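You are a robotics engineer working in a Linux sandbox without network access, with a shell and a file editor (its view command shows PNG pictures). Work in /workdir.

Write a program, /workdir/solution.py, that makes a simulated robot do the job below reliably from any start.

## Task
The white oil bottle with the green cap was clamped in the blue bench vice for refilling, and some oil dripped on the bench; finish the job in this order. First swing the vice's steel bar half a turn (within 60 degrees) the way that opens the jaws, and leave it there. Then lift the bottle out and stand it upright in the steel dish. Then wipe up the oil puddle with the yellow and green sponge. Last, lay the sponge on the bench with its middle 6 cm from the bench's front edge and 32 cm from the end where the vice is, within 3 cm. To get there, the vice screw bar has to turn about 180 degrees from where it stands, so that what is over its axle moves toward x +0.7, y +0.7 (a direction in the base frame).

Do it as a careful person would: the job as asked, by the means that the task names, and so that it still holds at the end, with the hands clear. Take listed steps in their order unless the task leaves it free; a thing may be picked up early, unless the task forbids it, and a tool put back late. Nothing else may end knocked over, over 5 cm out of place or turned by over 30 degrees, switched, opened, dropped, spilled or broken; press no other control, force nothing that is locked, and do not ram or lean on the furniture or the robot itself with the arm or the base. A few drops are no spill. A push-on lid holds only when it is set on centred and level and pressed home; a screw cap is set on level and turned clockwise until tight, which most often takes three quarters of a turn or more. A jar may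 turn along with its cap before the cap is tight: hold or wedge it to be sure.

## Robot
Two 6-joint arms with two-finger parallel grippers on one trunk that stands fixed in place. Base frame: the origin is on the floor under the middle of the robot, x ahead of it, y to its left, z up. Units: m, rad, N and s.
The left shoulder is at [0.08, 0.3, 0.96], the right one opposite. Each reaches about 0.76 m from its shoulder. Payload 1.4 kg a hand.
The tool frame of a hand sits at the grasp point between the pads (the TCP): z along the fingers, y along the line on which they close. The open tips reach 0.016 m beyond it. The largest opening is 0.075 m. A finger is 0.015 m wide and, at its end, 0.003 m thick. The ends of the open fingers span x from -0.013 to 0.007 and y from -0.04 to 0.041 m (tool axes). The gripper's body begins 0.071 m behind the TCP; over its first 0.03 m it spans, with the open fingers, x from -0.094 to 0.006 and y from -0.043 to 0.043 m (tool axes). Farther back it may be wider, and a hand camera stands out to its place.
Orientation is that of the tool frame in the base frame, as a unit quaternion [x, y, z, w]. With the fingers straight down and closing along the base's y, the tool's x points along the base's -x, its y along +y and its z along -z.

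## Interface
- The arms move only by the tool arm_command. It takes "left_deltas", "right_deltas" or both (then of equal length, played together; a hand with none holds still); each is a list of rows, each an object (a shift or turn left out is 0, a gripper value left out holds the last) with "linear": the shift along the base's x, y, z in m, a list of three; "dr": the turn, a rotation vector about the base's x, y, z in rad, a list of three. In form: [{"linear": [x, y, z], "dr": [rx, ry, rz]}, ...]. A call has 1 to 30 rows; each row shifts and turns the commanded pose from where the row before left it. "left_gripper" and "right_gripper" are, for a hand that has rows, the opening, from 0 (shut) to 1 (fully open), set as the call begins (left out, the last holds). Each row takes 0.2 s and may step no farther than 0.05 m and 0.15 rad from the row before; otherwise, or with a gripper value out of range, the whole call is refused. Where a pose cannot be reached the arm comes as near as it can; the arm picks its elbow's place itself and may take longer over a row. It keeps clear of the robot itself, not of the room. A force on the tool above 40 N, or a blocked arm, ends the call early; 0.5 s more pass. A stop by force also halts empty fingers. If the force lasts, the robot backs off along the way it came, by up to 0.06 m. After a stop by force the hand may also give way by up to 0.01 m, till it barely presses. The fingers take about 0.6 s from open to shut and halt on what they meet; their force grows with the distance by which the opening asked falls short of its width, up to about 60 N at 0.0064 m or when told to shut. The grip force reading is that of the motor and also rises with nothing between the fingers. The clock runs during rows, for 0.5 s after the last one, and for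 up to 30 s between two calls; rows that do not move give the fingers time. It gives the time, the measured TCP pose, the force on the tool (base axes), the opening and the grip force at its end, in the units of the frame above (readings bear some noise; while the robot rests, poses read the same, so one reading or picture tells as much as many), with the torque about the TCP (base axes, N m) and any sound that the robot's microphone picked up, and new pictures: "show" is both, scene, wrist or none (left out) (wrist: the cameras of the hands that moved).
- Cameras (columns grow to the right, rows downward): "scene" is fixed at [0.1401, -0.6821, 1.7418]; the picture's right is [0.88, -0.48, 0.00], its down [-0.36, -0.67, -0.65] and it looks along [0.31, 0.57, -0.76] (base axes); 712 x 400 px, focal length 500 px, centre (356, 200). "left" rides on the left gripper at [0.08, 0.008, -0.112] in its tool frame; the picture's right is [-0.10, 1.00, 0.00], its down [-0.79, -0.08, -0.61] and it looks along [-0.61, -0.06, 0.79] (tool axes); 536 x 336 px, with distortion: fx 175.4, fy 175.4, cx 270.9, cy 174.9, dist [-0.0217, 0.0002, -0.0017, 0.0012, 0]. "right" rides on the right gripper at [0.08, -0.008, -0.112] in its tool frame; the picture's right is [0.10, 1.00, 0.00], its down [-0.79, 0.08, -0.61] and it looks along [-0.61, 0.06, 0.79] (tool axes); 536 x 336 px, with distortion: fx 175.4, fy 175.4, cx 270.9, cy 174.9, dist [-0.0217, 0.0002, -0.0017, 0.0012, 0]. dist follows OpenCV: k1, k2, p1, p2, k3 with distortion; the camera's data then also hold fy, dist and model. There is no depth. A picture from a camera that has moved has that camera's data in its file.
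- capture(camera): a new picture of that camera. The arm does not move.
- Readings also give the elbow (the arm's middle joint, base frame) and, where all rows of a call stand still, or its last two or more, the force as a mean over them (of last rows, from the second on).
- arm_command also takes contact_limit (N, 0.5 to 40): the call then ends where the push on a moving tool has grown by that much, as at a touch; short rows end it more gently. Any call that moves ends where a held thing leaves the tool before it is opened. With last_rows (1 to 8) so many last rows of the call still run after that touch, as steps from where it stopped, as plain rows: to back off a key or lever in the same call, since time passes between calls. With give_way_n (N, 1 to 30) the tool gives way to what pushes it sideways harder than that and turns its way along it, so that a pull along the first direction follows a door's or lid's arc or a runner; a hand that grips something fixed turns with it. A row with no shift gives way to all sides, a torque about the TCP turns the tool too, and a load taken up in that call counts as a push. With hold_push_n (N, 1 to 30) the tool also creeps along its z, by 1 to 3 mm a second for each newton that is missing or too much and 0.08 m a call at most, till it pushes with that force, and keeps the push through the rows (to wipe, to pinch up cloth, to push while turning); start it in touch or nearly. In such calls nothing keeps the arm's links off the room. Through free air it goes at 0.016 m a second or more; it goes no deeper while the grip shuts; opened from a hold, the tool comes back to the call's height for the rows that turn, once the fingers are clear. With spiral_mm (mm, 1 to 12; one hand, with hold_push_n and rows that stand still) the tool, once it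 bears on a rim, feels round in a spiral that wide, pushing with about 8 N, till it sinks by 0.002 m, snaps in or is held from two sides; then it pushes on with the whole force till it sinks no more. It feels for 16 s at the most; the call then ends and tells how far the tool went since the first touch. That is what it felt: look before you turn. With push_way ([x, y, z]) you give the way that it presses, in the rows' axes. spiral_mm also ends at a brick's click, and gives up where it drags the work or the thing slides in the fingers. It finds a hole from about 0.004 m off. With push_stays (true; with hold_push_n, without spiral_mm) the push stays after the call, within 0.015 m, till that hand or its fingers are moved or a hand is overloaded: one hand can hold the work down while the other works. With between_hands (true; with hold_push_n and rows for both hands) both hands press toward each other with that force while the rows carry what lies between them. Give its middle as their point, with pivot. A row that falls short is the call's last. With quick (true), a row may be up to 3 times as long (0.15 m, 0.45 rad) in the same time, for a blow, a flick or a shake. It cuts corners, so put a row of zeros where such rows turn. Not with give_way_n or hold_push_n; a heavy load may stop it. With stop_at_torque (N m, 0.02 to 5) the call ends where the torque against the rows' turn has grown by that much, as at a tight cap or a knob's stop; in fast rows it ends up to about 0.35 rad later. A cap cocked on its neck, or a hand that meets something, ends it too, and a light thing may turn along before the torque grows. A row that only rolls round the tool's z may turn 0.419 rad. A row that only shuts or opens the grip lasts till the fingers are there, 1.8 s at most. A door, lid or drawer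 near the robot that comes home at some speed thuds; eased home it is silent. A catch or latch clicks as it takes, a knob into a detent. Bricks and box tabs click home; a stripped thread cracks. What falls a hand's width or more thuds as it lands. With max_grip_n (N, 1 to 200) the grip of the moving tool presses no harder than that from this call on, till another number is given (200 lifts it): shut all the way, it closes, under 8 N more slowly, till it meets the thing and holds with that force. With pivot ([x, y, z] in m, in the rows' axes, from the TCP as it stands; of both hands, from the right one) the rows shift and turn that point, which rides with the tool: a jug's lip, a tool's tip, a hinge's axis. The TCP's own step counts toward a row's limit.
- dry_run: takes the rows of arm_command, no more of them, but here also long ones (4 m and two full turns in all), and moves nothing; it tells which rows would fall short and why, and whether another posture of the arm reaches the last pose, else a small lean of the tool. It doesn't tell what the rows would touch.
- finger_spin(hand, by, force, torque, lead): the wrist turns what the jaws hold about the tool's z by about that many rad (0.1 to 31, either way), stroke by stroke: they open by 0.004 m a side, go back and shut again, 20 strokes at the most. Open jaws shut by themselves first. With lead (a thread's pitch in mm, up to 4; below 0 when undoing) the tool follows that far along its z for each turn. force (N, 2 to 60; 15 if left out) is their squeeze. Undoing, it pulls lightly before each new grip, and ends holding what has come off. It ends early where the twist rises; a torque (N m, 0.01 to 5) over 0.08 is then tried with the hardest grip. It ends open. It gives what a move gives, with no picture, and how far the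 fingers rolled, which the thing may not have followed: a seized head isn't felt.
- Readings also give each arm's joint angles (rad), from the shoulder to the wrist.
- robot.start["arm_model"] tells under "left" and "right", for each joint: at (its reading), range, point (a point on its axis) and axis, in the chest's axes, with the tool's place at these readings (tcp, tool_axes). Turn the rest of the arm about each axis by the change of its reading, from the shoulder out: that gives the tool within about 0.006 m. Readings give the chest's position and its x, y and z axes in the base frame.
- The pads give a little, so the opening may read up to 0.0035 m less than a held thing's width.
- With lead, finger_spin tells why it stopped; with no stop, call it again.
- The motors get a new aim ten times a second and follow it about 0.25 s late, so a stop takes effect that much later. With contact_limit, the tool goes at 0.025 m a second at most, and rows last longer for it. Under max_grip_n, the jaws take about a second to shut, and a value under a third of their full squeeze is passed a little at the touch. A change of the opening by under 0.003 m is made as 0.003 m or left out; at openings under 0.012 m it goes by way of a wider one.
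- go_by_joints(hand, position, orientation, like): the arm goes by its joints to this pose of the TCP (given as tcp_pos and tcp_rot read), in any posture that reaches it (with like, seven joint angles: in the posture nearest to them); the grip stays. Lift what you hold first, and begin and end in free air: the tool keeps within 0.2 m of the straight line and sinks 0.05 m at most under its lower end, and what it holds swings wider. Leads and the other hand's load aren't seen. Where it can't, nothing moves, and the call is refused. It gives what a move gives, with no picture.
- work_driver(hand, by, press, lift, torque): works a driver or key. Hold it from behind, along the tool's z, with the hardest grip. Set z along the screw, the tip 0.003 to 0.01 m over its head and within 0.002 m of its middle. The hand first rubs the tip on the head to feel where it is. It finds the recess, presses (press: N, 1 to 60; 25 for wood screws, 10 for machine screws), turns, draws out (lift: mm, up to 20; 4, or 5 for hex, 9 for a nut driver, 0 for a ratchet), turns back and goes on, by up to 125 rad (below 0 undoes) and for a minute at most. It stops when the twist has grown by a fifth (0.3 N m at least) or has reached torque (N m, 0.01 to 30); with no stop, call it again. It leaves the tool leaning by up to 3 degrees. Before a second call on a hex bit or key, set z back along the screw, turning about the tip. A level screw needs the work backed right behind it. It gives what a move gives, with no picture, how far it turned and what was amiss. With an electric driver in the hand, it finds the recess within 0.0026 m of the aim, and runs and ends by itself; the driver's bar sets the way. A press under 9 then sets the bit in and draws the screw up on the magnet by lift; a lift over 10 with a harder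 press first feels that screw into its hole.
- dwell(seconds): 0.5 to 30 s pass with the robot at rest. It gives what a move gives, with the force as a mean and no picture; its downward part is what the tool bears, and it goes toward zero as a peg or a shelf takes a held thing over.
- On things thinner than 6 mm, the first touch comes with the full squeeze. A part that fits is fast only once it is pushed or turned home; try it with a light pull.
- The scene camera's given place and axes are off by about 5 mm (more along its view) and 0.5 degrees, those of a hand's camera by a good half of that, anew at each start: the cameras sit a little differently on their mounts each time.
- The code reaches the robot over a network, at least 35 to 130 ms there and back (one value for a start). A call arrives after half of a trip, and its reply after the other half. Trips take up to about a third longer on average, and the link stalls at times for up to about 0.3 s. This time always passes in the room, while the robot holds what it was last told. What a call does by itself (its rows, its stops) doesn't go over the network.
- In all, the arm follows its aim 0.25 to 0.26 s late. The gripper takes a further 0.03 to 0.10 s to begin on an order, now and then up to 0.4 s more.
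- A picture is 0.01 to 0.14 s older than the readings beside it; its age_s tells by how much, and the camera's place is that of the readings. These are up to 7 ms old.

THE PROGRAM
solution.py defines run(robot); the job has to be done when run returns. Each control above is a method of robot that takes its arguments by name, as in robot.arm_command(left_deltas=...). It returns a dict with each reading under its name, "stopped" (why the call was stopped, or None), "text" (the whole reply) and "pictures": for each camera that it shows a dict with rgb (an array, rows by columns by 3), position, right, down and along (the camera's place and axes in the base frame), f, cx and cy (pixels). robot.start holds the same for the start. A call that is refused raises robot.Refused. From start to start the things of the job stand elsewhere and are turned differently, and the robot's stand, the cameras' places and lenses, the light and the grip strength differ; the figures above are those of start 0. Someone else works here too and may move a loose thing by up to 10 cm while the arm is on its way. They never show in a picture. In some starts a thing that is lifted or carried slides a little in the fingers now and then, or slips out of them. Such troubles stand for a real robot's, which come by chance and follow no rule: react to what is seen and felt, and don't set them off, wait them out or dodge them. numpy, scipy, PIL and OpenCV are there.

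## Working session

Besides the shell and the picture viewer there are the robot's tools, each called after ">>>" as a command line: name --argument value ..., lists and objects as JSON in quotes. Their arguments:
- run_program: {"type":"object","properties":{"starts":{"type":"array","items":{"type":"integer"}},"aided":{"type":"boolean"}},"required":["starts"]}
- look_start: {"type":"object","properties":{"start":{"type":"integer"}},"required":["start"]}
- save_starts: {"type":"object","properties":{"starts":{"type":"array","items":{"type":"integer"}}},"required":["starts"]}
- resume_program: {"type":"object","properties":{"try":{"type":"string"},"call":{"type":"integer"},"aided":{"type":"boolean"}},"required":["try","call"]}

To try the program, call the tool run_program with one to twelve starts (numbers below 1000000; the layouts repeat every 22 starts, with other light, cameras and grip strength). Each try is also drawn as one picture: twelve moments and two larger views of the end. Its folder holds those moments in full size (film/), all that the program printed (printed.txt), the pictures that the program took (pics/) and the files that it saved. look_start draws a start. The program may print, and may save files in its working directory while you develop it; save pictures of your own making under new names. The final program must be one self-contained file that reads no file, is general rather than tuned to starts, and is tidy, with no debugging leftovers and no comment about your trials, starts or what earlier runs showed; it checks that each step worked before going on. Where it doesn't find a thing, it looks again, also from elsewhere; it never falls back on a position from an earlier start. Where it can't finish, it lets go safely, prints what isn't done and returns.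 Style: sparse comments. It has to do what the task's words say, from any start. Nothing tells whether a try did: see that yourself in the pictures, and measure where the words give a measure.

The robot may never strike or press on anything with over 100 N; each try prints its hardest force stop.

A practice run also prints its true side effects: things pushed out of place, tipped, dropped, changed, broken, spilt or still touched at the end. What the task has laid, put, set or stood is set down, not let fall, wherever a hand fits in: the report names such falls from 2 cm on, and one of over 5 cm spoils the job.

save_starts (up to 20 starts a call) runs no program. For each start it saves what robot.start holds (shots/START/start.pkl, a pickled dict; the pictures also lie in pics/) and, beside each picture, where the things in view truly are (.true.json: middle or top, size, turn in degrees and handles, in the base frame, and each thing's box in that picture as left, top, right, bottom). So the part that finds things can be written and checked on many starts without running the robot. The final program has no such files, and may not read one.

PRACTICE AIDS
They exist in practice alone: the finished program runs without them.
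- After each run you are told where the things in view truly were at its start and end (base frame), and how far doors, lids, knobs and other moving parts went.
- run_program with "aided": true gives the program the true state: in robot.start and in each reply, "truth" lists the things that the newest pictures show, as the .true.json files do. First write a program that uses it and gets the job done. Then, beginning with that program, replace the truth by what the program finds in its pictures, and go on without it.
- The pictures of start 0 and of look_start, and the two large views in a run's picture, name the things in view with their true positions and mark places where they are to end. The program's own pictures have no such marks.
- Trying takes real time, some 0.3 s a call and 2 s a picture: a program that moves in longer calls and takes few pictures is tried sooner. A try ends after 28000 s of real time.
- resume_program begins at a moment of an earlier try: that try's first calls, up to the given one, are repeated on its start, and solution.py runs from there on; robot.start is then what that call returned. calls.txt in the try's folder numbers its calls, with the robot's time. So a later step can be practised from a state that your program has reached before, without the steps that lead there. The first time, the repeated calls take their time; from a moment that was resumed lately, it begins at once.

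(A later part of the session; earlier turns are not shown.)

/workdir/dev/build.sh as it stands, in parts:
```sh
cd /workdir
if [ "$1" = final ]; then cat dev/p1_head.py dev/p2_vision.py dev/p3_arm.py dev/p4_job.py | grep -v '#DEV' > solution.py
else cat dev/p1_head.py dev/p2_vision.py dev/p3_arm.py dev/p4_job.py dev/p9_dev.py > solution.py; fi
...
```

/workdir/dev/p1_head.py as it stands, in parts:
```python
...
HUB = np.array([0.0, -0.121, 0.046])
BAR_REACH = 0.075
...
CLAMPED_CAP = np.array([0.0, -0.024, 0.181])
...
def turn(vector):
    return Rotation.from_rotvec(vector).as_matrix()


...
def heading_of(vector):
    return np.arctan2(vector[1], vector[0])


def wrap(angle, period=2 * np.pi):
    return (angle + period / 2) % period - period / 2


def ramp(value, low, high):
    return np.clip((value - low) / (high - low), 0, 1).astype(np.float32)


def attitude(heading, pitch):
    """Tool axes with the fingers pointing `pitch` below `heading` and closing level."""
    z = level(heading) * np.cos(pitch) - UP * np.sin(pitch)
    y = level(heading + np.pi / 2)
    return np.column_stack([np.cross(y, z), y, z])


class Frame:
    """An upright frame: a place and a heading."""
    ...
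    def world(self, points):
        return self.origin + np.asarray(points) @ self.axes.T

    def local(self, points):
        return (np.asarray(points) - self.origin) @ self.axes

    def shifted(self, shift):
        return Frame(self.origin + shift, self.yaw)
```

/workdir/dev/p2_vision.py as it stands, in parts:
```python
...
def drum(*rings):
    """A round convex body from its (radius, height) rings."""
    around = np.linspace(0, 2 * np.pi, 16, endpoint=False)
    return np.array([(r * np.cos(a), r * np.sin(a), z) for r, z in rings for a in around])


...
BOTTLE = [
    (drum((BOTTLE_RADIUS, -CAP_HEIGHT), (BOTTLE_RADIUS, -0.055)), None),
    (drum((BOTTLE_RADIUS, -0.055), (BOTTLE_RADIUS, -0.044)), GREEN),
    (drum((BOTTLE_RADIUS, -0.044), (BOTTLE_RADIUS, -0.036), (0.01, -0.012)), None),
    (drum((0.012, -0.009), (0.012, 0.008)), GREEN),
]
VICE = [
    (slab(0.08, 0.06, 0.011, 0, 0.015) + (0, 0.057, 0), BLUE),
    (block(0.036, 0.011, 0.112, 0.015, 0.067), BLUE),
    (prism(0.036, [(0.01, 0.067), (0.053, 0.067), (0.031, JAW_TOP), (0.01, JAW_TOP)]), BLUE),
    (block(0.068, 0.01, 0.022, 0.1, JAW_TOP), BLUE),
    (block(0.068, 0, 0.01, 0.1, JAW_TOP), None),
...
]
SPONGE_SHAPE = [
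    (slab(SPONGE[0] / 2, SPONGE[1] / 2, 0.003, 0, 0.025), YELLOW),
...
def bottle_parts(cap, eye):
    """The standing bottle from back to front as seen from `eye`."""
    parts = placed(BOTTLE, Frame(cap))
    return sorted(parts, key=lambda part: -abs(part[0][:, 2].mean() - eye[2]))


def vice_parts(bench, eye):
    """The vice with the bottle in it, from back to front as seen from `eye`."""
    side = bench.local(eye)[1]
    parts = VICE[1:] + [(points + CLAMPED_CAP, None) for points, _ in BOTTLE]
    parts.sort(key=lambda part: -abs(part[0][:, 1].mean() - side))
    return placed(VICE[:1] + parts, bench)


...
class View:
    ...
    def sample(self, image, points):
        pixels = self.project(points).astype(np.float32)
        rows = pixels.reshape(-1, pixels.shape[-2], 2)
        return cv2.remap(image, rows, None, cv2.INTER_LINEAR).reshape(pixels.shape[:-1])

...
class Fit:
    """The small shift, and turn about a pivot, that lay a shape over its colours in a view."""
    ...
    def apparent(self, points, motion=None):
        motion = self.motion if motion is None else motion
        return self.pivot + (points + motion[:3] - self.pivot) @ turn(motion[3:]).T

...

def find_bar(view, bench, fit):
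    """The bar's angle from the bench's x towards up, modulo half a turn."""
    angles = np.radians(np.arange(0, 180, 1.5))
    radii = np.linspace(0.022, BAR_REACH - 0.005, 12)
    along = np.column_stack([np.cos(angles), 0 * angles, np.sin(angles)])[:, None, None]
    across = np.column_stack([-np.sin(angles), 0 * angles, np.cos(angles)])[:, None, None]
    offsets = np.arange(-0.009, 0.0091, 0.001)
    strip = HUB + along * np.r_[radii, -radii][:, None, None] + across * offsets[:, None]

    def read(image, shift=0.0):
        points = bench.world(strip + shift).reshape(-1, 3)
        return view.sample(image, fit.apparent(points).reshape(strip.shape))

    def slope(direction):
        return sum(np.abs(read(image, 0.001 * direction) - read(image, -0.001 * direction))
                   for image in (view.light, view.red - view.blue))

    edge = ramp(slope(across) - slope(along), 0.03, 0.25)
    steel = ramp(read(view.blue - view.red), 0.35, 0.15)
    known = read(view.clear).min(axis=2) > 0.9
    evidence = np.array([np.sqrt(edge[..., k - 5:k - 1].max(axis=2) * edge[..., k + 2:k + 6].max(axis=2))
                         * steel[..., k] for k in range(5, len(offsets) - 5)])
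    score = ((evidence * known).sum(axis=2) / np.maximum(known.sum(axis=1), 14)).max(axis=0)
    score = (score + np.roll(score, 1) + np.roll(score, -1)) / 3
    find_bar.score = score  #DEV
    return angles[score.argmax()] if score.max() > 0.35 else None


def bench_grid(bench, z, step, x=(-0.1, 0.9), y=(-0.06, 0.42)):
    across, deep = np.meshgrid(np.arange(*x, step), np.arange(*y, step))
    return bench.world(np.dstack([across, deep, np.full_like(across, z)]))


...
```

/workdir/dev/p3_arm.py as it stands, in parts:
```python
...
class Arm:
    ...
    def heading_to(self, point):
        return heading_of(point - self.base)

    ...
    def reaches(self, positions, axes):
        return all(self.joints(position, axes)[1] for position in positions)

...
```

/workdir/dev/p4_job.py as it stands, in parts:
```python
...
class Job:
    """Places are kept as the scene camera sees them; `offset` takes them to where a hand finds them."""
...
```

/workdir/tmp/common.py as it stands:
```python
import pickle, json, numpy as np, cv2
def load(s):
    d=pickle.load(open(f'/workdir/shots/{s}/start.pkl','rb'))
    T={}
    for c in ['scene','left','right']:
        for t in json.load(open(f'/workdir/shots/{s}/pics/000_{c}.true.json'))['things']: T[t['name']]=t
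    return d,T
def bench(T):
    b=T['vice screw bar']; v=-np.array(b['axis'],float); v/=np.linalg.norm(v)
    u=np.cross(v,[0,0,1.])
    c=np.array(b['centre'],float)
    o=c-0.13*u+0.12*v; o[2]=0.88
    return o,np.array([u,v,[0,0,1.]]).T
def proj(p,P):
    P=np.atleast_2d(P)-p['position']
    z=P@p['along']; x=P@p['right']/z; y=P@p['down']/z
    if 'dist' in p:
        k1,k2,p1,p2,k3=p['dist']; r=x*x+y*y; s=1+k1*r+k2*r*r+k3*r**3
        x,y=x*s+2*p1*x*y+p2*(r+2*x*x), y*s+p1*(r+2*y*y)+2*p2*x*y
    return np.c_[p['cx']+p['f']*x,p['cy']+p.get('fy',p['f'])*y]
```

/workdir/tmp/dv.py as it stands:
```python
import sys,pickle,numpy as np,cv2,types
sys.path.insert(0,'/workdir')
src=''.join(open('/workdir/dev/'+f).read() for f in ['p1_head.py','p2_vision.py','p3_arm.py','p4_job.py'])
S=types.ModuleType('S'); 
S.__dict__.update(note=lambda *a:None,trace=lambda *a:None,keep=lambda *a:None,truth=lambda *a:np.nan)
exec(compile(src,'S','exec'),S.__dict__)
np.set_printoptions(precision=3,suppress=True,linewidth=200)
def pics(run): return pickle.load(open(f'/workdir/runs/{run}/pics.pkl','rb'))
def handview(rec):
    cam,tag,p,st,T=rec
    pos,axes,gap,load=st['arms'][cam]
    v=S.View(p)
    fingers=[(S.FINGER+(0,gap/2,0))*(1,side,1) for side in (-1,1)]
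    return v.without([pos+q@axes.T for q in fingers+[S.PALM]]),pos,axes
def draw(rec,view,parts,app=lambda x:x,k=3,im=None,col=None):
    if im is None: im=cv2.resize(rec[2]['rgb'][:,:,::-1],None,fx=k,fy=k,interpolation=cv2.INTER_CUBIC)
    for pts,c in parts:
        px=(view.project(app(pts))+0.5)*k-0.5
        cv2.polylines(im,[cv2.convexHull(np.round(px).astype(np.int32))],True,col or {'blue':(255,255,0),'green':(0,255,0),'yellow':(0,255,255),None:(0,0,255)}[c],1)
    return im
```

View /workdir/tmp/v.png

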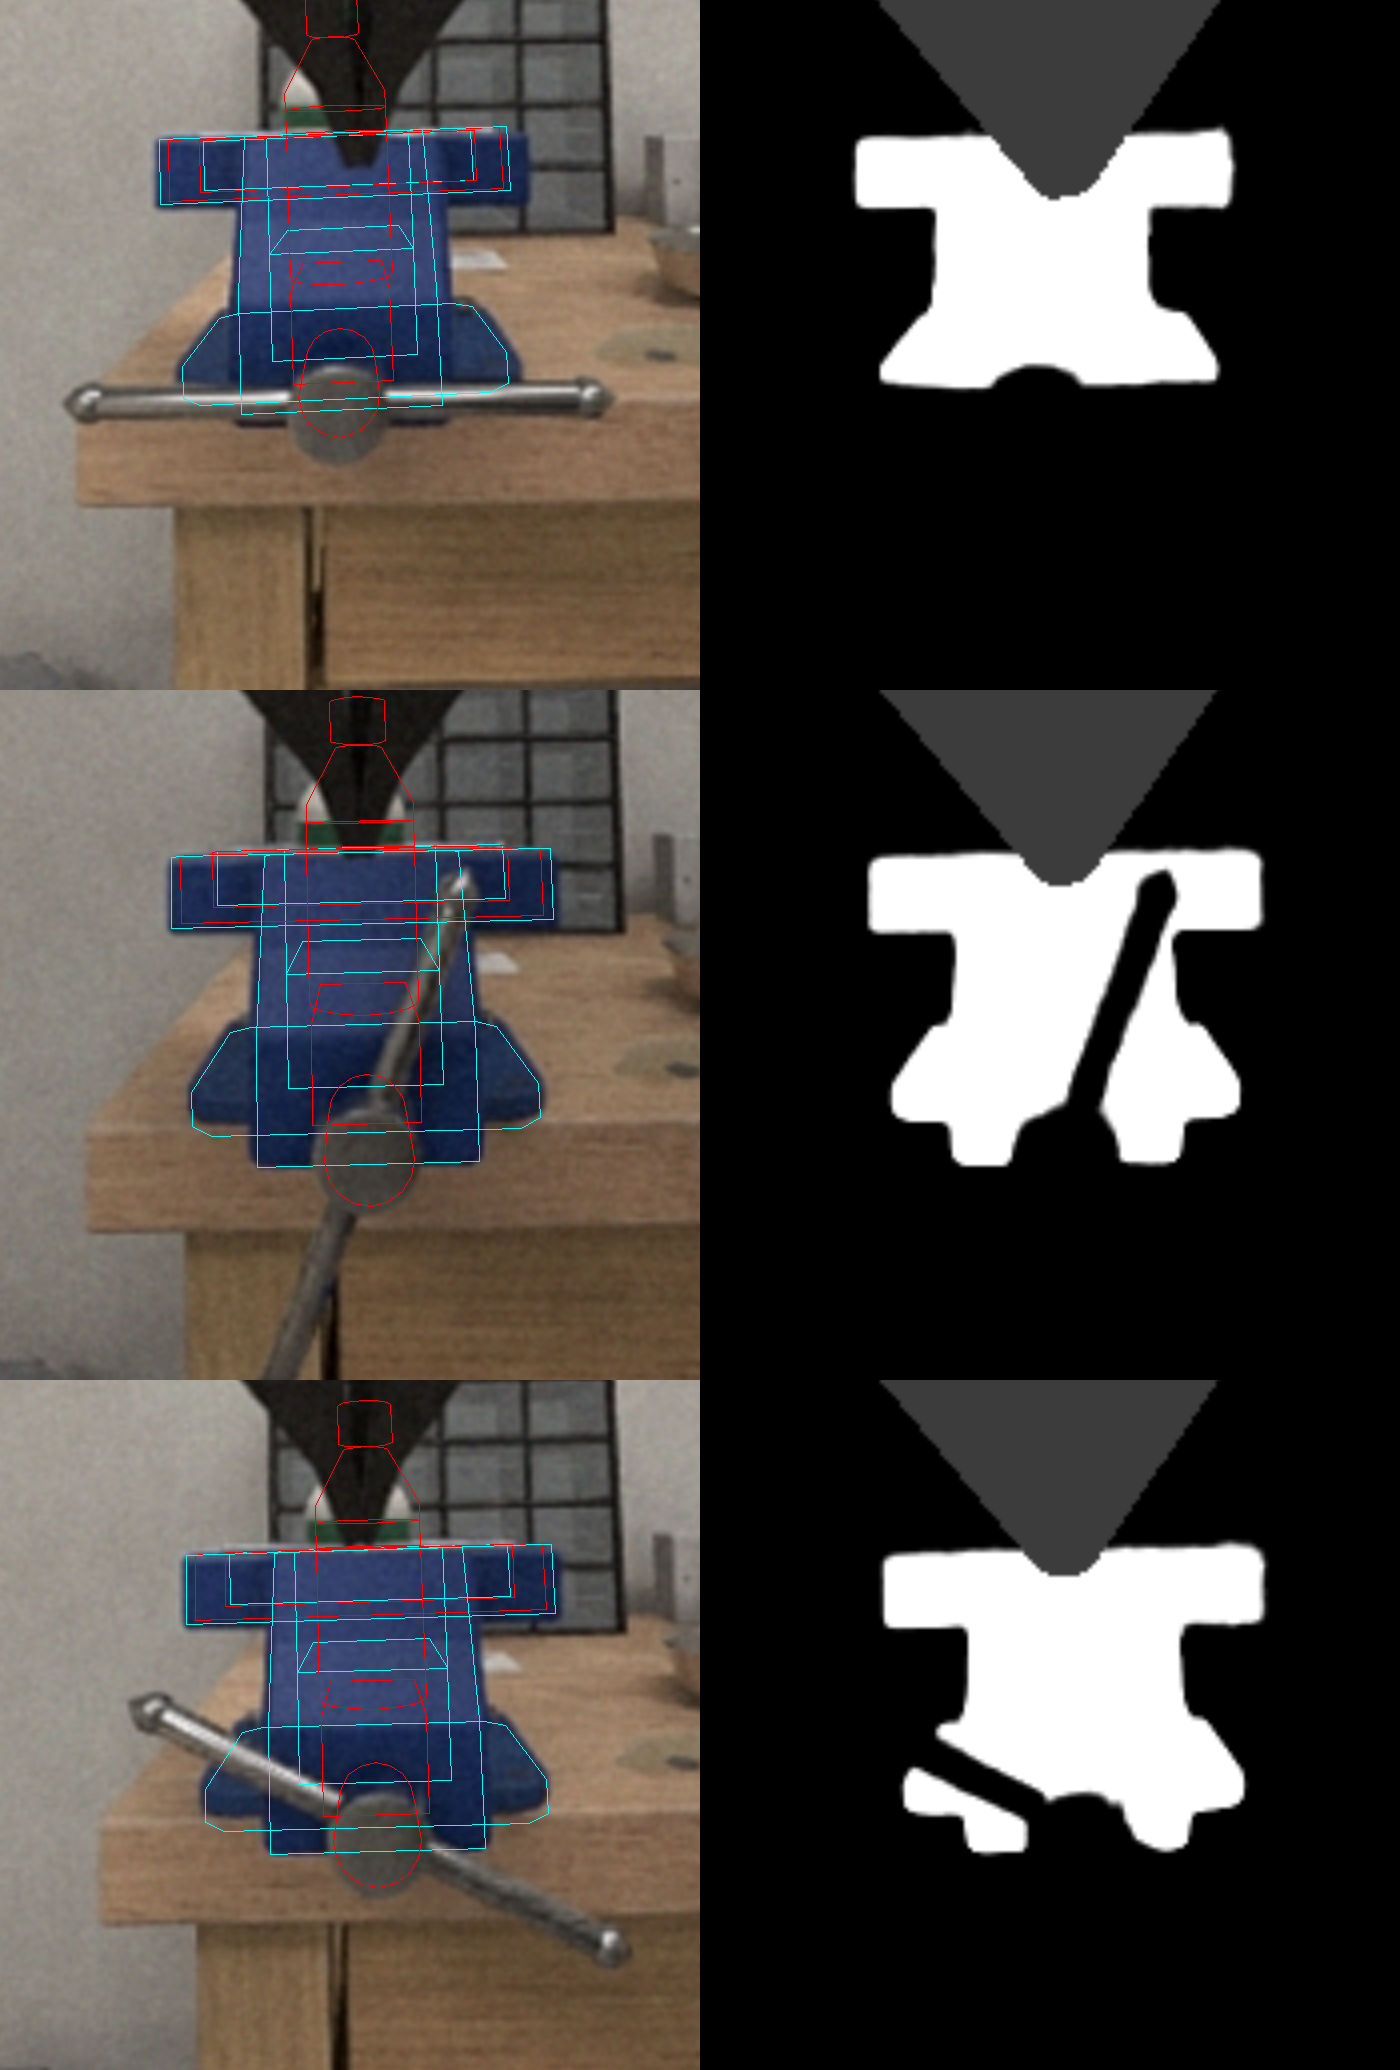

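```bash
cd /workdir && python3 - <<'EOF'
s=open('dev/p2_vision.py').read()
a=s.index('def find_bar('); b=s.index('def bench_grid(')
s=s[:a]+'''def find_bar(view, bench, fit):
    """The bar's angle from the bench's x towards up, modulo half a turn: a grey strip through the hub."""
    angles = np.radians(np.arange(0, 180, 1.5))
    radii = np.linspace(0.024, BAR_REACH - 0.009, 12)
    along = np.column_stack([np.cos(angles), 0 * angles, np.sin(angles)])[:, None, None]
    across = np.column_stack([-np.sin(angles), 0 * angles, np.cos(angles)])[:, None, None]
    offsets = np.arange(-0.017, 0.0171, 0.001)
    strip = HUB + along * np.r_[radii, -radii][:, None, None] + across * offsets[:, None]

    def read(image, shift=0.0):
        points = bench.world(strip + shift).reshape(-1, 3)
        return view.sample(image, fit.apparent(points).reshape(strip.shape))

    def slope(direction):
        return sum(np.abs(read(image, 0.001 * direction) - read(image, -0.001 * direction))
                   for image in (view.light, view.red - view.blue))

    edge = ramp(slope(across) - slope(along), 0.03, 0.25)
    warmth, clear = read(view.red - view.blue), read(view.clear) > 0.9
    steel = ramp(warmth, -0.4, -0.2) * ramp(warmth, 0.4, 0.25)
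    scores = []
    for k in range(5, len(offsets) - 5):
        sides = np.sqrt(edge[..., k - 5:k - 1].max(axis=2) * edge[..., k + 2:k + 6].max(axis=2))
        known = clear[..., k - 5:k + 6].all(axis=2)
        score = (sides * steel[..., k] * known).sum(axis=1) / np.maximum(known.sum(axis=1), 14)
        scores.append((score + np.roll(score, 1) + np.roll(score, -1)) / 3 - (offsets[k] / 0.04) ** 2)
    score = np.max(scores, axis=0)
    find_bar.score = score  #DEV
    return angles[score.argmax()] if score.max() > 0.5 else None


'''+s[b:]
s=s.replace('''def vice_parts(bench, eye):
    """The vice with the bottle in it, from back to front as seen from `eye`."""
    side = bench.local(eye)[1]
    parts = VICE[1:] + [(points + CLAMPED_CAP, None) for points, _ in BOTTLE]
''','''def vice_parts(bench, eye, bar_angle=None):
    """The vice with the bottle in it, from back to front as seen from `eye`."""
    side = bench.local(eye)[1]
    parts = VICE[1:] + [(points + CLAMPED_CAP, None) for points, _ in BOTTLE]
    if bar_angle is not None:
        parts.append((BAR @ turn((0, np.pi / 2 - bar_angle, 0)).T + HUB, None))
''')
s=s.replace('''SPONGE_SHAPE = [''','''BAR = drum((0.004, -BAR_REACH), (0.004, BAR_REACH))
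SPONGE_SHAPE = [''')
open('dev/p2_vision.py','w').write(s)
EOF
cat > tmp/t1.py <<'EOF'
from dv import *
P=pics('007_start0'); ims=[]
for i in (1,2,3):
    rec=P[i]; v,pos,axes=handview(rec); j=rec[3]['job']
    bench=S.Frame(*j['bench']).shifted(j['offset'])
    ang=None
    for k in range(2):
        parts=S.vice_parts(bench,v.position,ang)
        fit=S.Fit(v,parts,pos,[0.02]*3,[0.05]*3,0.035)
        ang=S.find_bar(v,bench,fit); sc=S.find_bar.score
        far=np.abs(S.wrap(np.radians(np.arange(0,180,1.5))-ang,np.pi))>0.3
        print(1000*(bench.world(S.HUB)+fit.shift-rec[4]['vice screw bar']['centre']),np.degrees(axes.T@fit.turn),fit.overlap,np.degrees(ang),sc.max(),sc[far].max(),rec[4]['vice screw bar']['now']%180)
    im=draw(rec,v,parts,fit.apparent,k=4)[::-1,::-1]
    ims.append(im[560:1250,700:1400])
cv2.imwrite('/workdir/tmp/v.png',np.hstack(ims))
EOF
cd tmp && python3 t1.py
```

```text
[10.973 -3.619  2.919] [0.915 2.808 3.073] 0.82455045 177.0 0.9621542029910616 0.31909137196011 0.0
[-3.692  7.697  5.01 ] [0.54  4.179 3.986] 0.87615013 178.5 0.9828933609856499 0.29169590632120773 0.0
[1.863 4.132 2.415] [0.896 2.673 4.381] 0.827891 66.0 0.900444507598877 0.2672692494922215 68.80000000000018
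[3.417 4.977 4.69 ] [1.367 3.588 4.205] 0.8782443 66.0 0.8945080184936524 0.2349569866392348 68.80000000000018
[4.15  5.17  2.454] [1.661 3.095 4.877] 0.8506813 151.5 0.9494504674275717 0.2952572372224596 152.4000000000001
[ 1.579  6.579 -0.099] [1.411 2.013 4.799] 0.90562165 151.5 0.9457425806257461 0.2835696098539565 152.4000000000001
```

View /workdir/tmp/v.png

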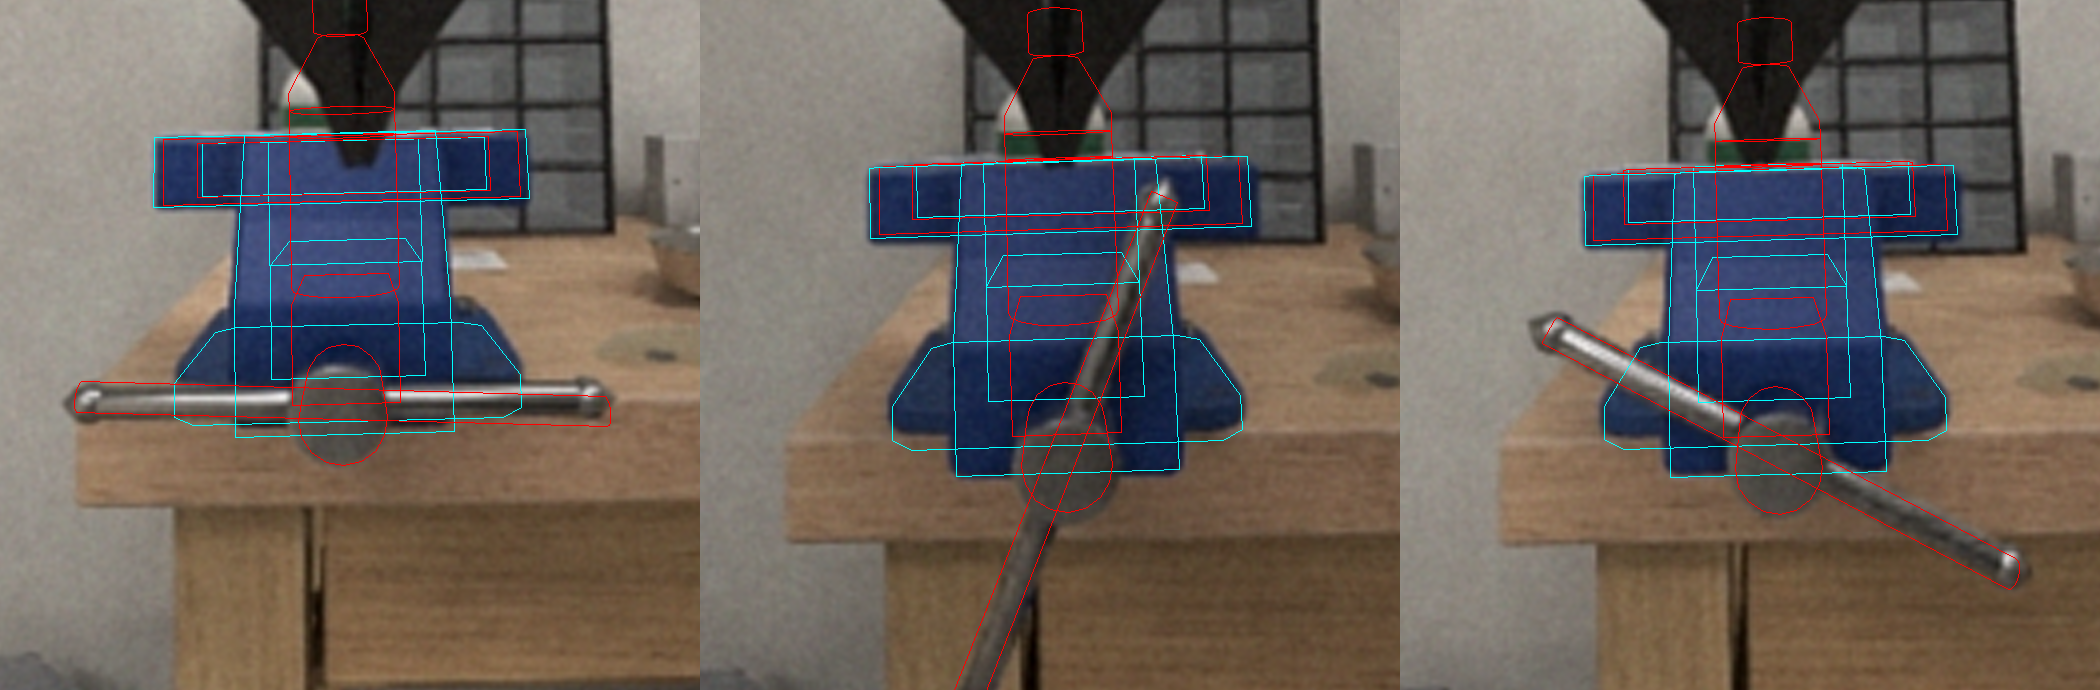

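```bash
cd /workdir/tmp && cat > t2.py <<'EOF'
from dv import *
from common import load,bench as tb
class R: pass
for s in range(22):
    d,T=load(s); o,B=tb(T); true=S.Frame(o+0.13*B[:,0],S.heading_of(B[:,0]))
    r=R(); r.start=d; job=S.Job(r); job.bench=true
    cap=np.array(T['lid']['centre']); dish=np.array(T['steel parts dish']['centre']); dish[2]=0.88
    out=[]
    for arm in job.arms:
        def best(pts):
            ok=[p for p in range(-10,50,2) if all(arm.reaches([q],S.attitude(arm.heading_to(q),np.radians(p))) for q in pts)]
            return (ok[0],ok[-1]) if ok else None
        out.append((arm.name,round(float(np.linalg.norm((cap-arm.base)[:2])),2),best([cap]),best([cap+0.045*S.UP]),best([cap+0.075*S.UP]),best([cap+0.088*S.UP]),'dish',best([dish+0.133*S.UP,dish+0.19*S.UP]), 'rel',round(np.degrees(S.wrap(arm.heading_to(cap)-true.yaw)))))
    print(s,round(np.degrees(true.yaw)),*[o for o in out if o[2] and o[7]])
EOF
python3 t2.py
```

```text
0 -135 ('right', 0.68, (-10, 22), (-10, 16), (-10, 12), (-10, 10), 'dish', (-10, 48), 'rel', 163)Traceback (most recent call last):
  File "/workdir/tmp/t2.py", line 7, in <module>
    cap=np.array(T['lid']['centre']); dish=np.array(T['steel parts dish']['centre']); dish[2]=0.88
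                 ~^^^^^^^
KeyError: 'lid'
```

```bash
cd /workdir/tmp && sed -i "s/cap=np.array(T\['lid'\]\['centre'\])/cap=np.array(T['silicone oil bottle']['centre'])+0.057*S.UP/" t2.py && python3 t2.py
```

```text
0 -135 ('right', 0.68, (-10, 22), (-10, 16), (-10, 12), (-10, 10), 'dish', (-10, 48), 'rel', 163)
1 -135 ('right', 0.69, (-10, 18), (-10, 12), (-10, 8), (-10, 6), 'dish', (-10, 44), 'rel', 159)
2 -90 ('left', 0.41, (-10, 48), (-10, 48), (-10, 48), (-10, 48), 'dish', (-10, 0), 'rel', 72) ('right', 0.62, (-10, 34), (-10, 28), (-10, 24), (-10, 22), 'dish', (-10, 30), 'rel', 140)
3 -135 ('right', 0.62, (-10, 34), (-10, 28), (-10, 22), (-10, 20), 'dish', (-10, 48), 'rel', 161)
4 -135 ('right', 0.69, (-10, 18), (-10, 12), (-10, 8), (-10, 6), 'dish', (-10, 44), 'rel', 159)
5 -135 ('right', 0.68, (-10, 22), (-10, 16), (-10, 12), (-10, 10), 'dish', (-10, 48), 'rel', 163)
6 -135 ('right', 0.69, (-10, 18), (-10, 12), (-10, 8), (-10, 6), 'dish', (-10, 42), 'rel', 159)
7 -135 ('right', 0.68, (-10, 22), (-10, 16), (-10, 12), (-10, 10), 'dish', (-10, 48), 'rel', 163)
8 -135 ('right', 0.68, (-10, 22), (-10, 16), (-10, 12), (-10, 10), 'dish', (-10, 48), 'rel', 163)
9 -135 ('right', 0.68, (-10, 22), (-10, 16), (-10, 12), (-10, 10), 'dish', (-10, 48), 'rel', 163)
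10 -135 ('right', 0.68, (-10, 22), (-10, 16), (-10, 12), (-10, 10), 'dish', (-10, 48), 'rel', 163)
11 -135 ('right', 0.74, (-10, 4), (-10, -4), (-10, -10), None, 'dish', (-10, 36), 'rel', 160)
12 -135 ('right', 0.65, (-10, 28), (-10, 22), (-10, 18), (-10, 16), 'dish', (-10, 48), 'rel', 157)
13 -135 ('right', 0.68, (-10, 22), (-10, 16), (-10, 12), (-10, 10), 'dish', (-10, 48), 'rel', 163)
14 -135 ('right', 0.69, (-10, 18), (-10, 12), (-10, 8), (-10, 6), 'dish', (-10, 44), 'rel', 159)
15 -135 ('right', 0.72, (-10, 10), (-10, 2), (-10, -2), (-10, -4), 'dish', (-10, 44), 'rel', 164)
16 -135 ('right', 0.65, (-10, 28), (-10, 22), (-10, 18), (-10, 16), 'dish', (-10, 48), 'rel', 157)
17 -135 ('right', 0.68, (-10, 22), (-10, 16), (-10, 12), (-10, 10), 'dish', (-10, 48), 'rel', 163)
18 -135 ('right', 0.69, (-10, 18), (-10, 12), (-10, 8), (-10, 6), 'dish', (-10, 40), 'rel', 159)
19 -90 ('left', 0.41, (-10, 48), (-10, 48), (-10, 48), (-10, 48), 'dish', (-10, 46), 'rel', 123)
20 -135 ('right', 0.69, (-10, 18), (-10, 12), (-10, 8), (-10, 6), 'dish', (-10, 44), 'rel', 159)
21 -135 ('right', 0.72, (-10, 10), (-10, 2), (-10, -2), (-10, -4), 'dish', (-10, 42), 'rel', 164)
```

```bash
cd /workdir/tmp && cat > t3.py <<'EOF'
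from dv import *
P=pics('007_start0'); ims=[]
for i in (5,6,7):
    rec=P[i]; v,pos,axes=handview(rec); j=rec[3]['job']
    cap=np.array(rec[4]['lid']['centre'])
    parts=S.bottle_parts(cap,v.position)
    fit=S.Fit(v,parts,pos,[0.015]*3,[0.04]*3,0.025)
    print(1000*axes.T@fit.shift,np.degrees(axes.T@fit.turn),fit.overlap, 1000*axes.T@(cap-pos))
    im=draw(rec,v,parts,fit.apparent,k=5)[::-1,::-1]
    ims.append(im[700:1680,1000:1650])
cv2.imwrite('/workdir/tmp/v.png',np.hstack(ims))
print(rec[4]['lid'],rec[4]['silicone oil bottle'])
EOF
python3 t3.py
```

```text
[ -4.976 -11.944  12.983] [-6.937  3.044  2.068] 0.8237402 [13.096 -1.814 85.86 ]
[-1.651 -2.37  11.08 ] [-1.527  1.809  3.393] 0.8304619 [10.756  5.891 21.606]
[-3.459  1.908  8.768] [-6.532  1.022  1.9  ] 0.83931434 [ 1.734  2.456 -8.065]
{'name': 'lid', 'centre': [0.656, 0.016, 1.061], 'size': [0.024, 0.024, 0.016], 'yaw': -135.0, 'tilt': 0, 'foot_top_z': [1.053, 1.069]} {'name': 'silicone oil bottle', 'centre': [0.656, 0.016, 1.004], 'size': [0.046, 0.046, 0.123], 'yaw': -135.0, 'tilt': 0, 'foot_top_z': [0.942, 1.065]}
```

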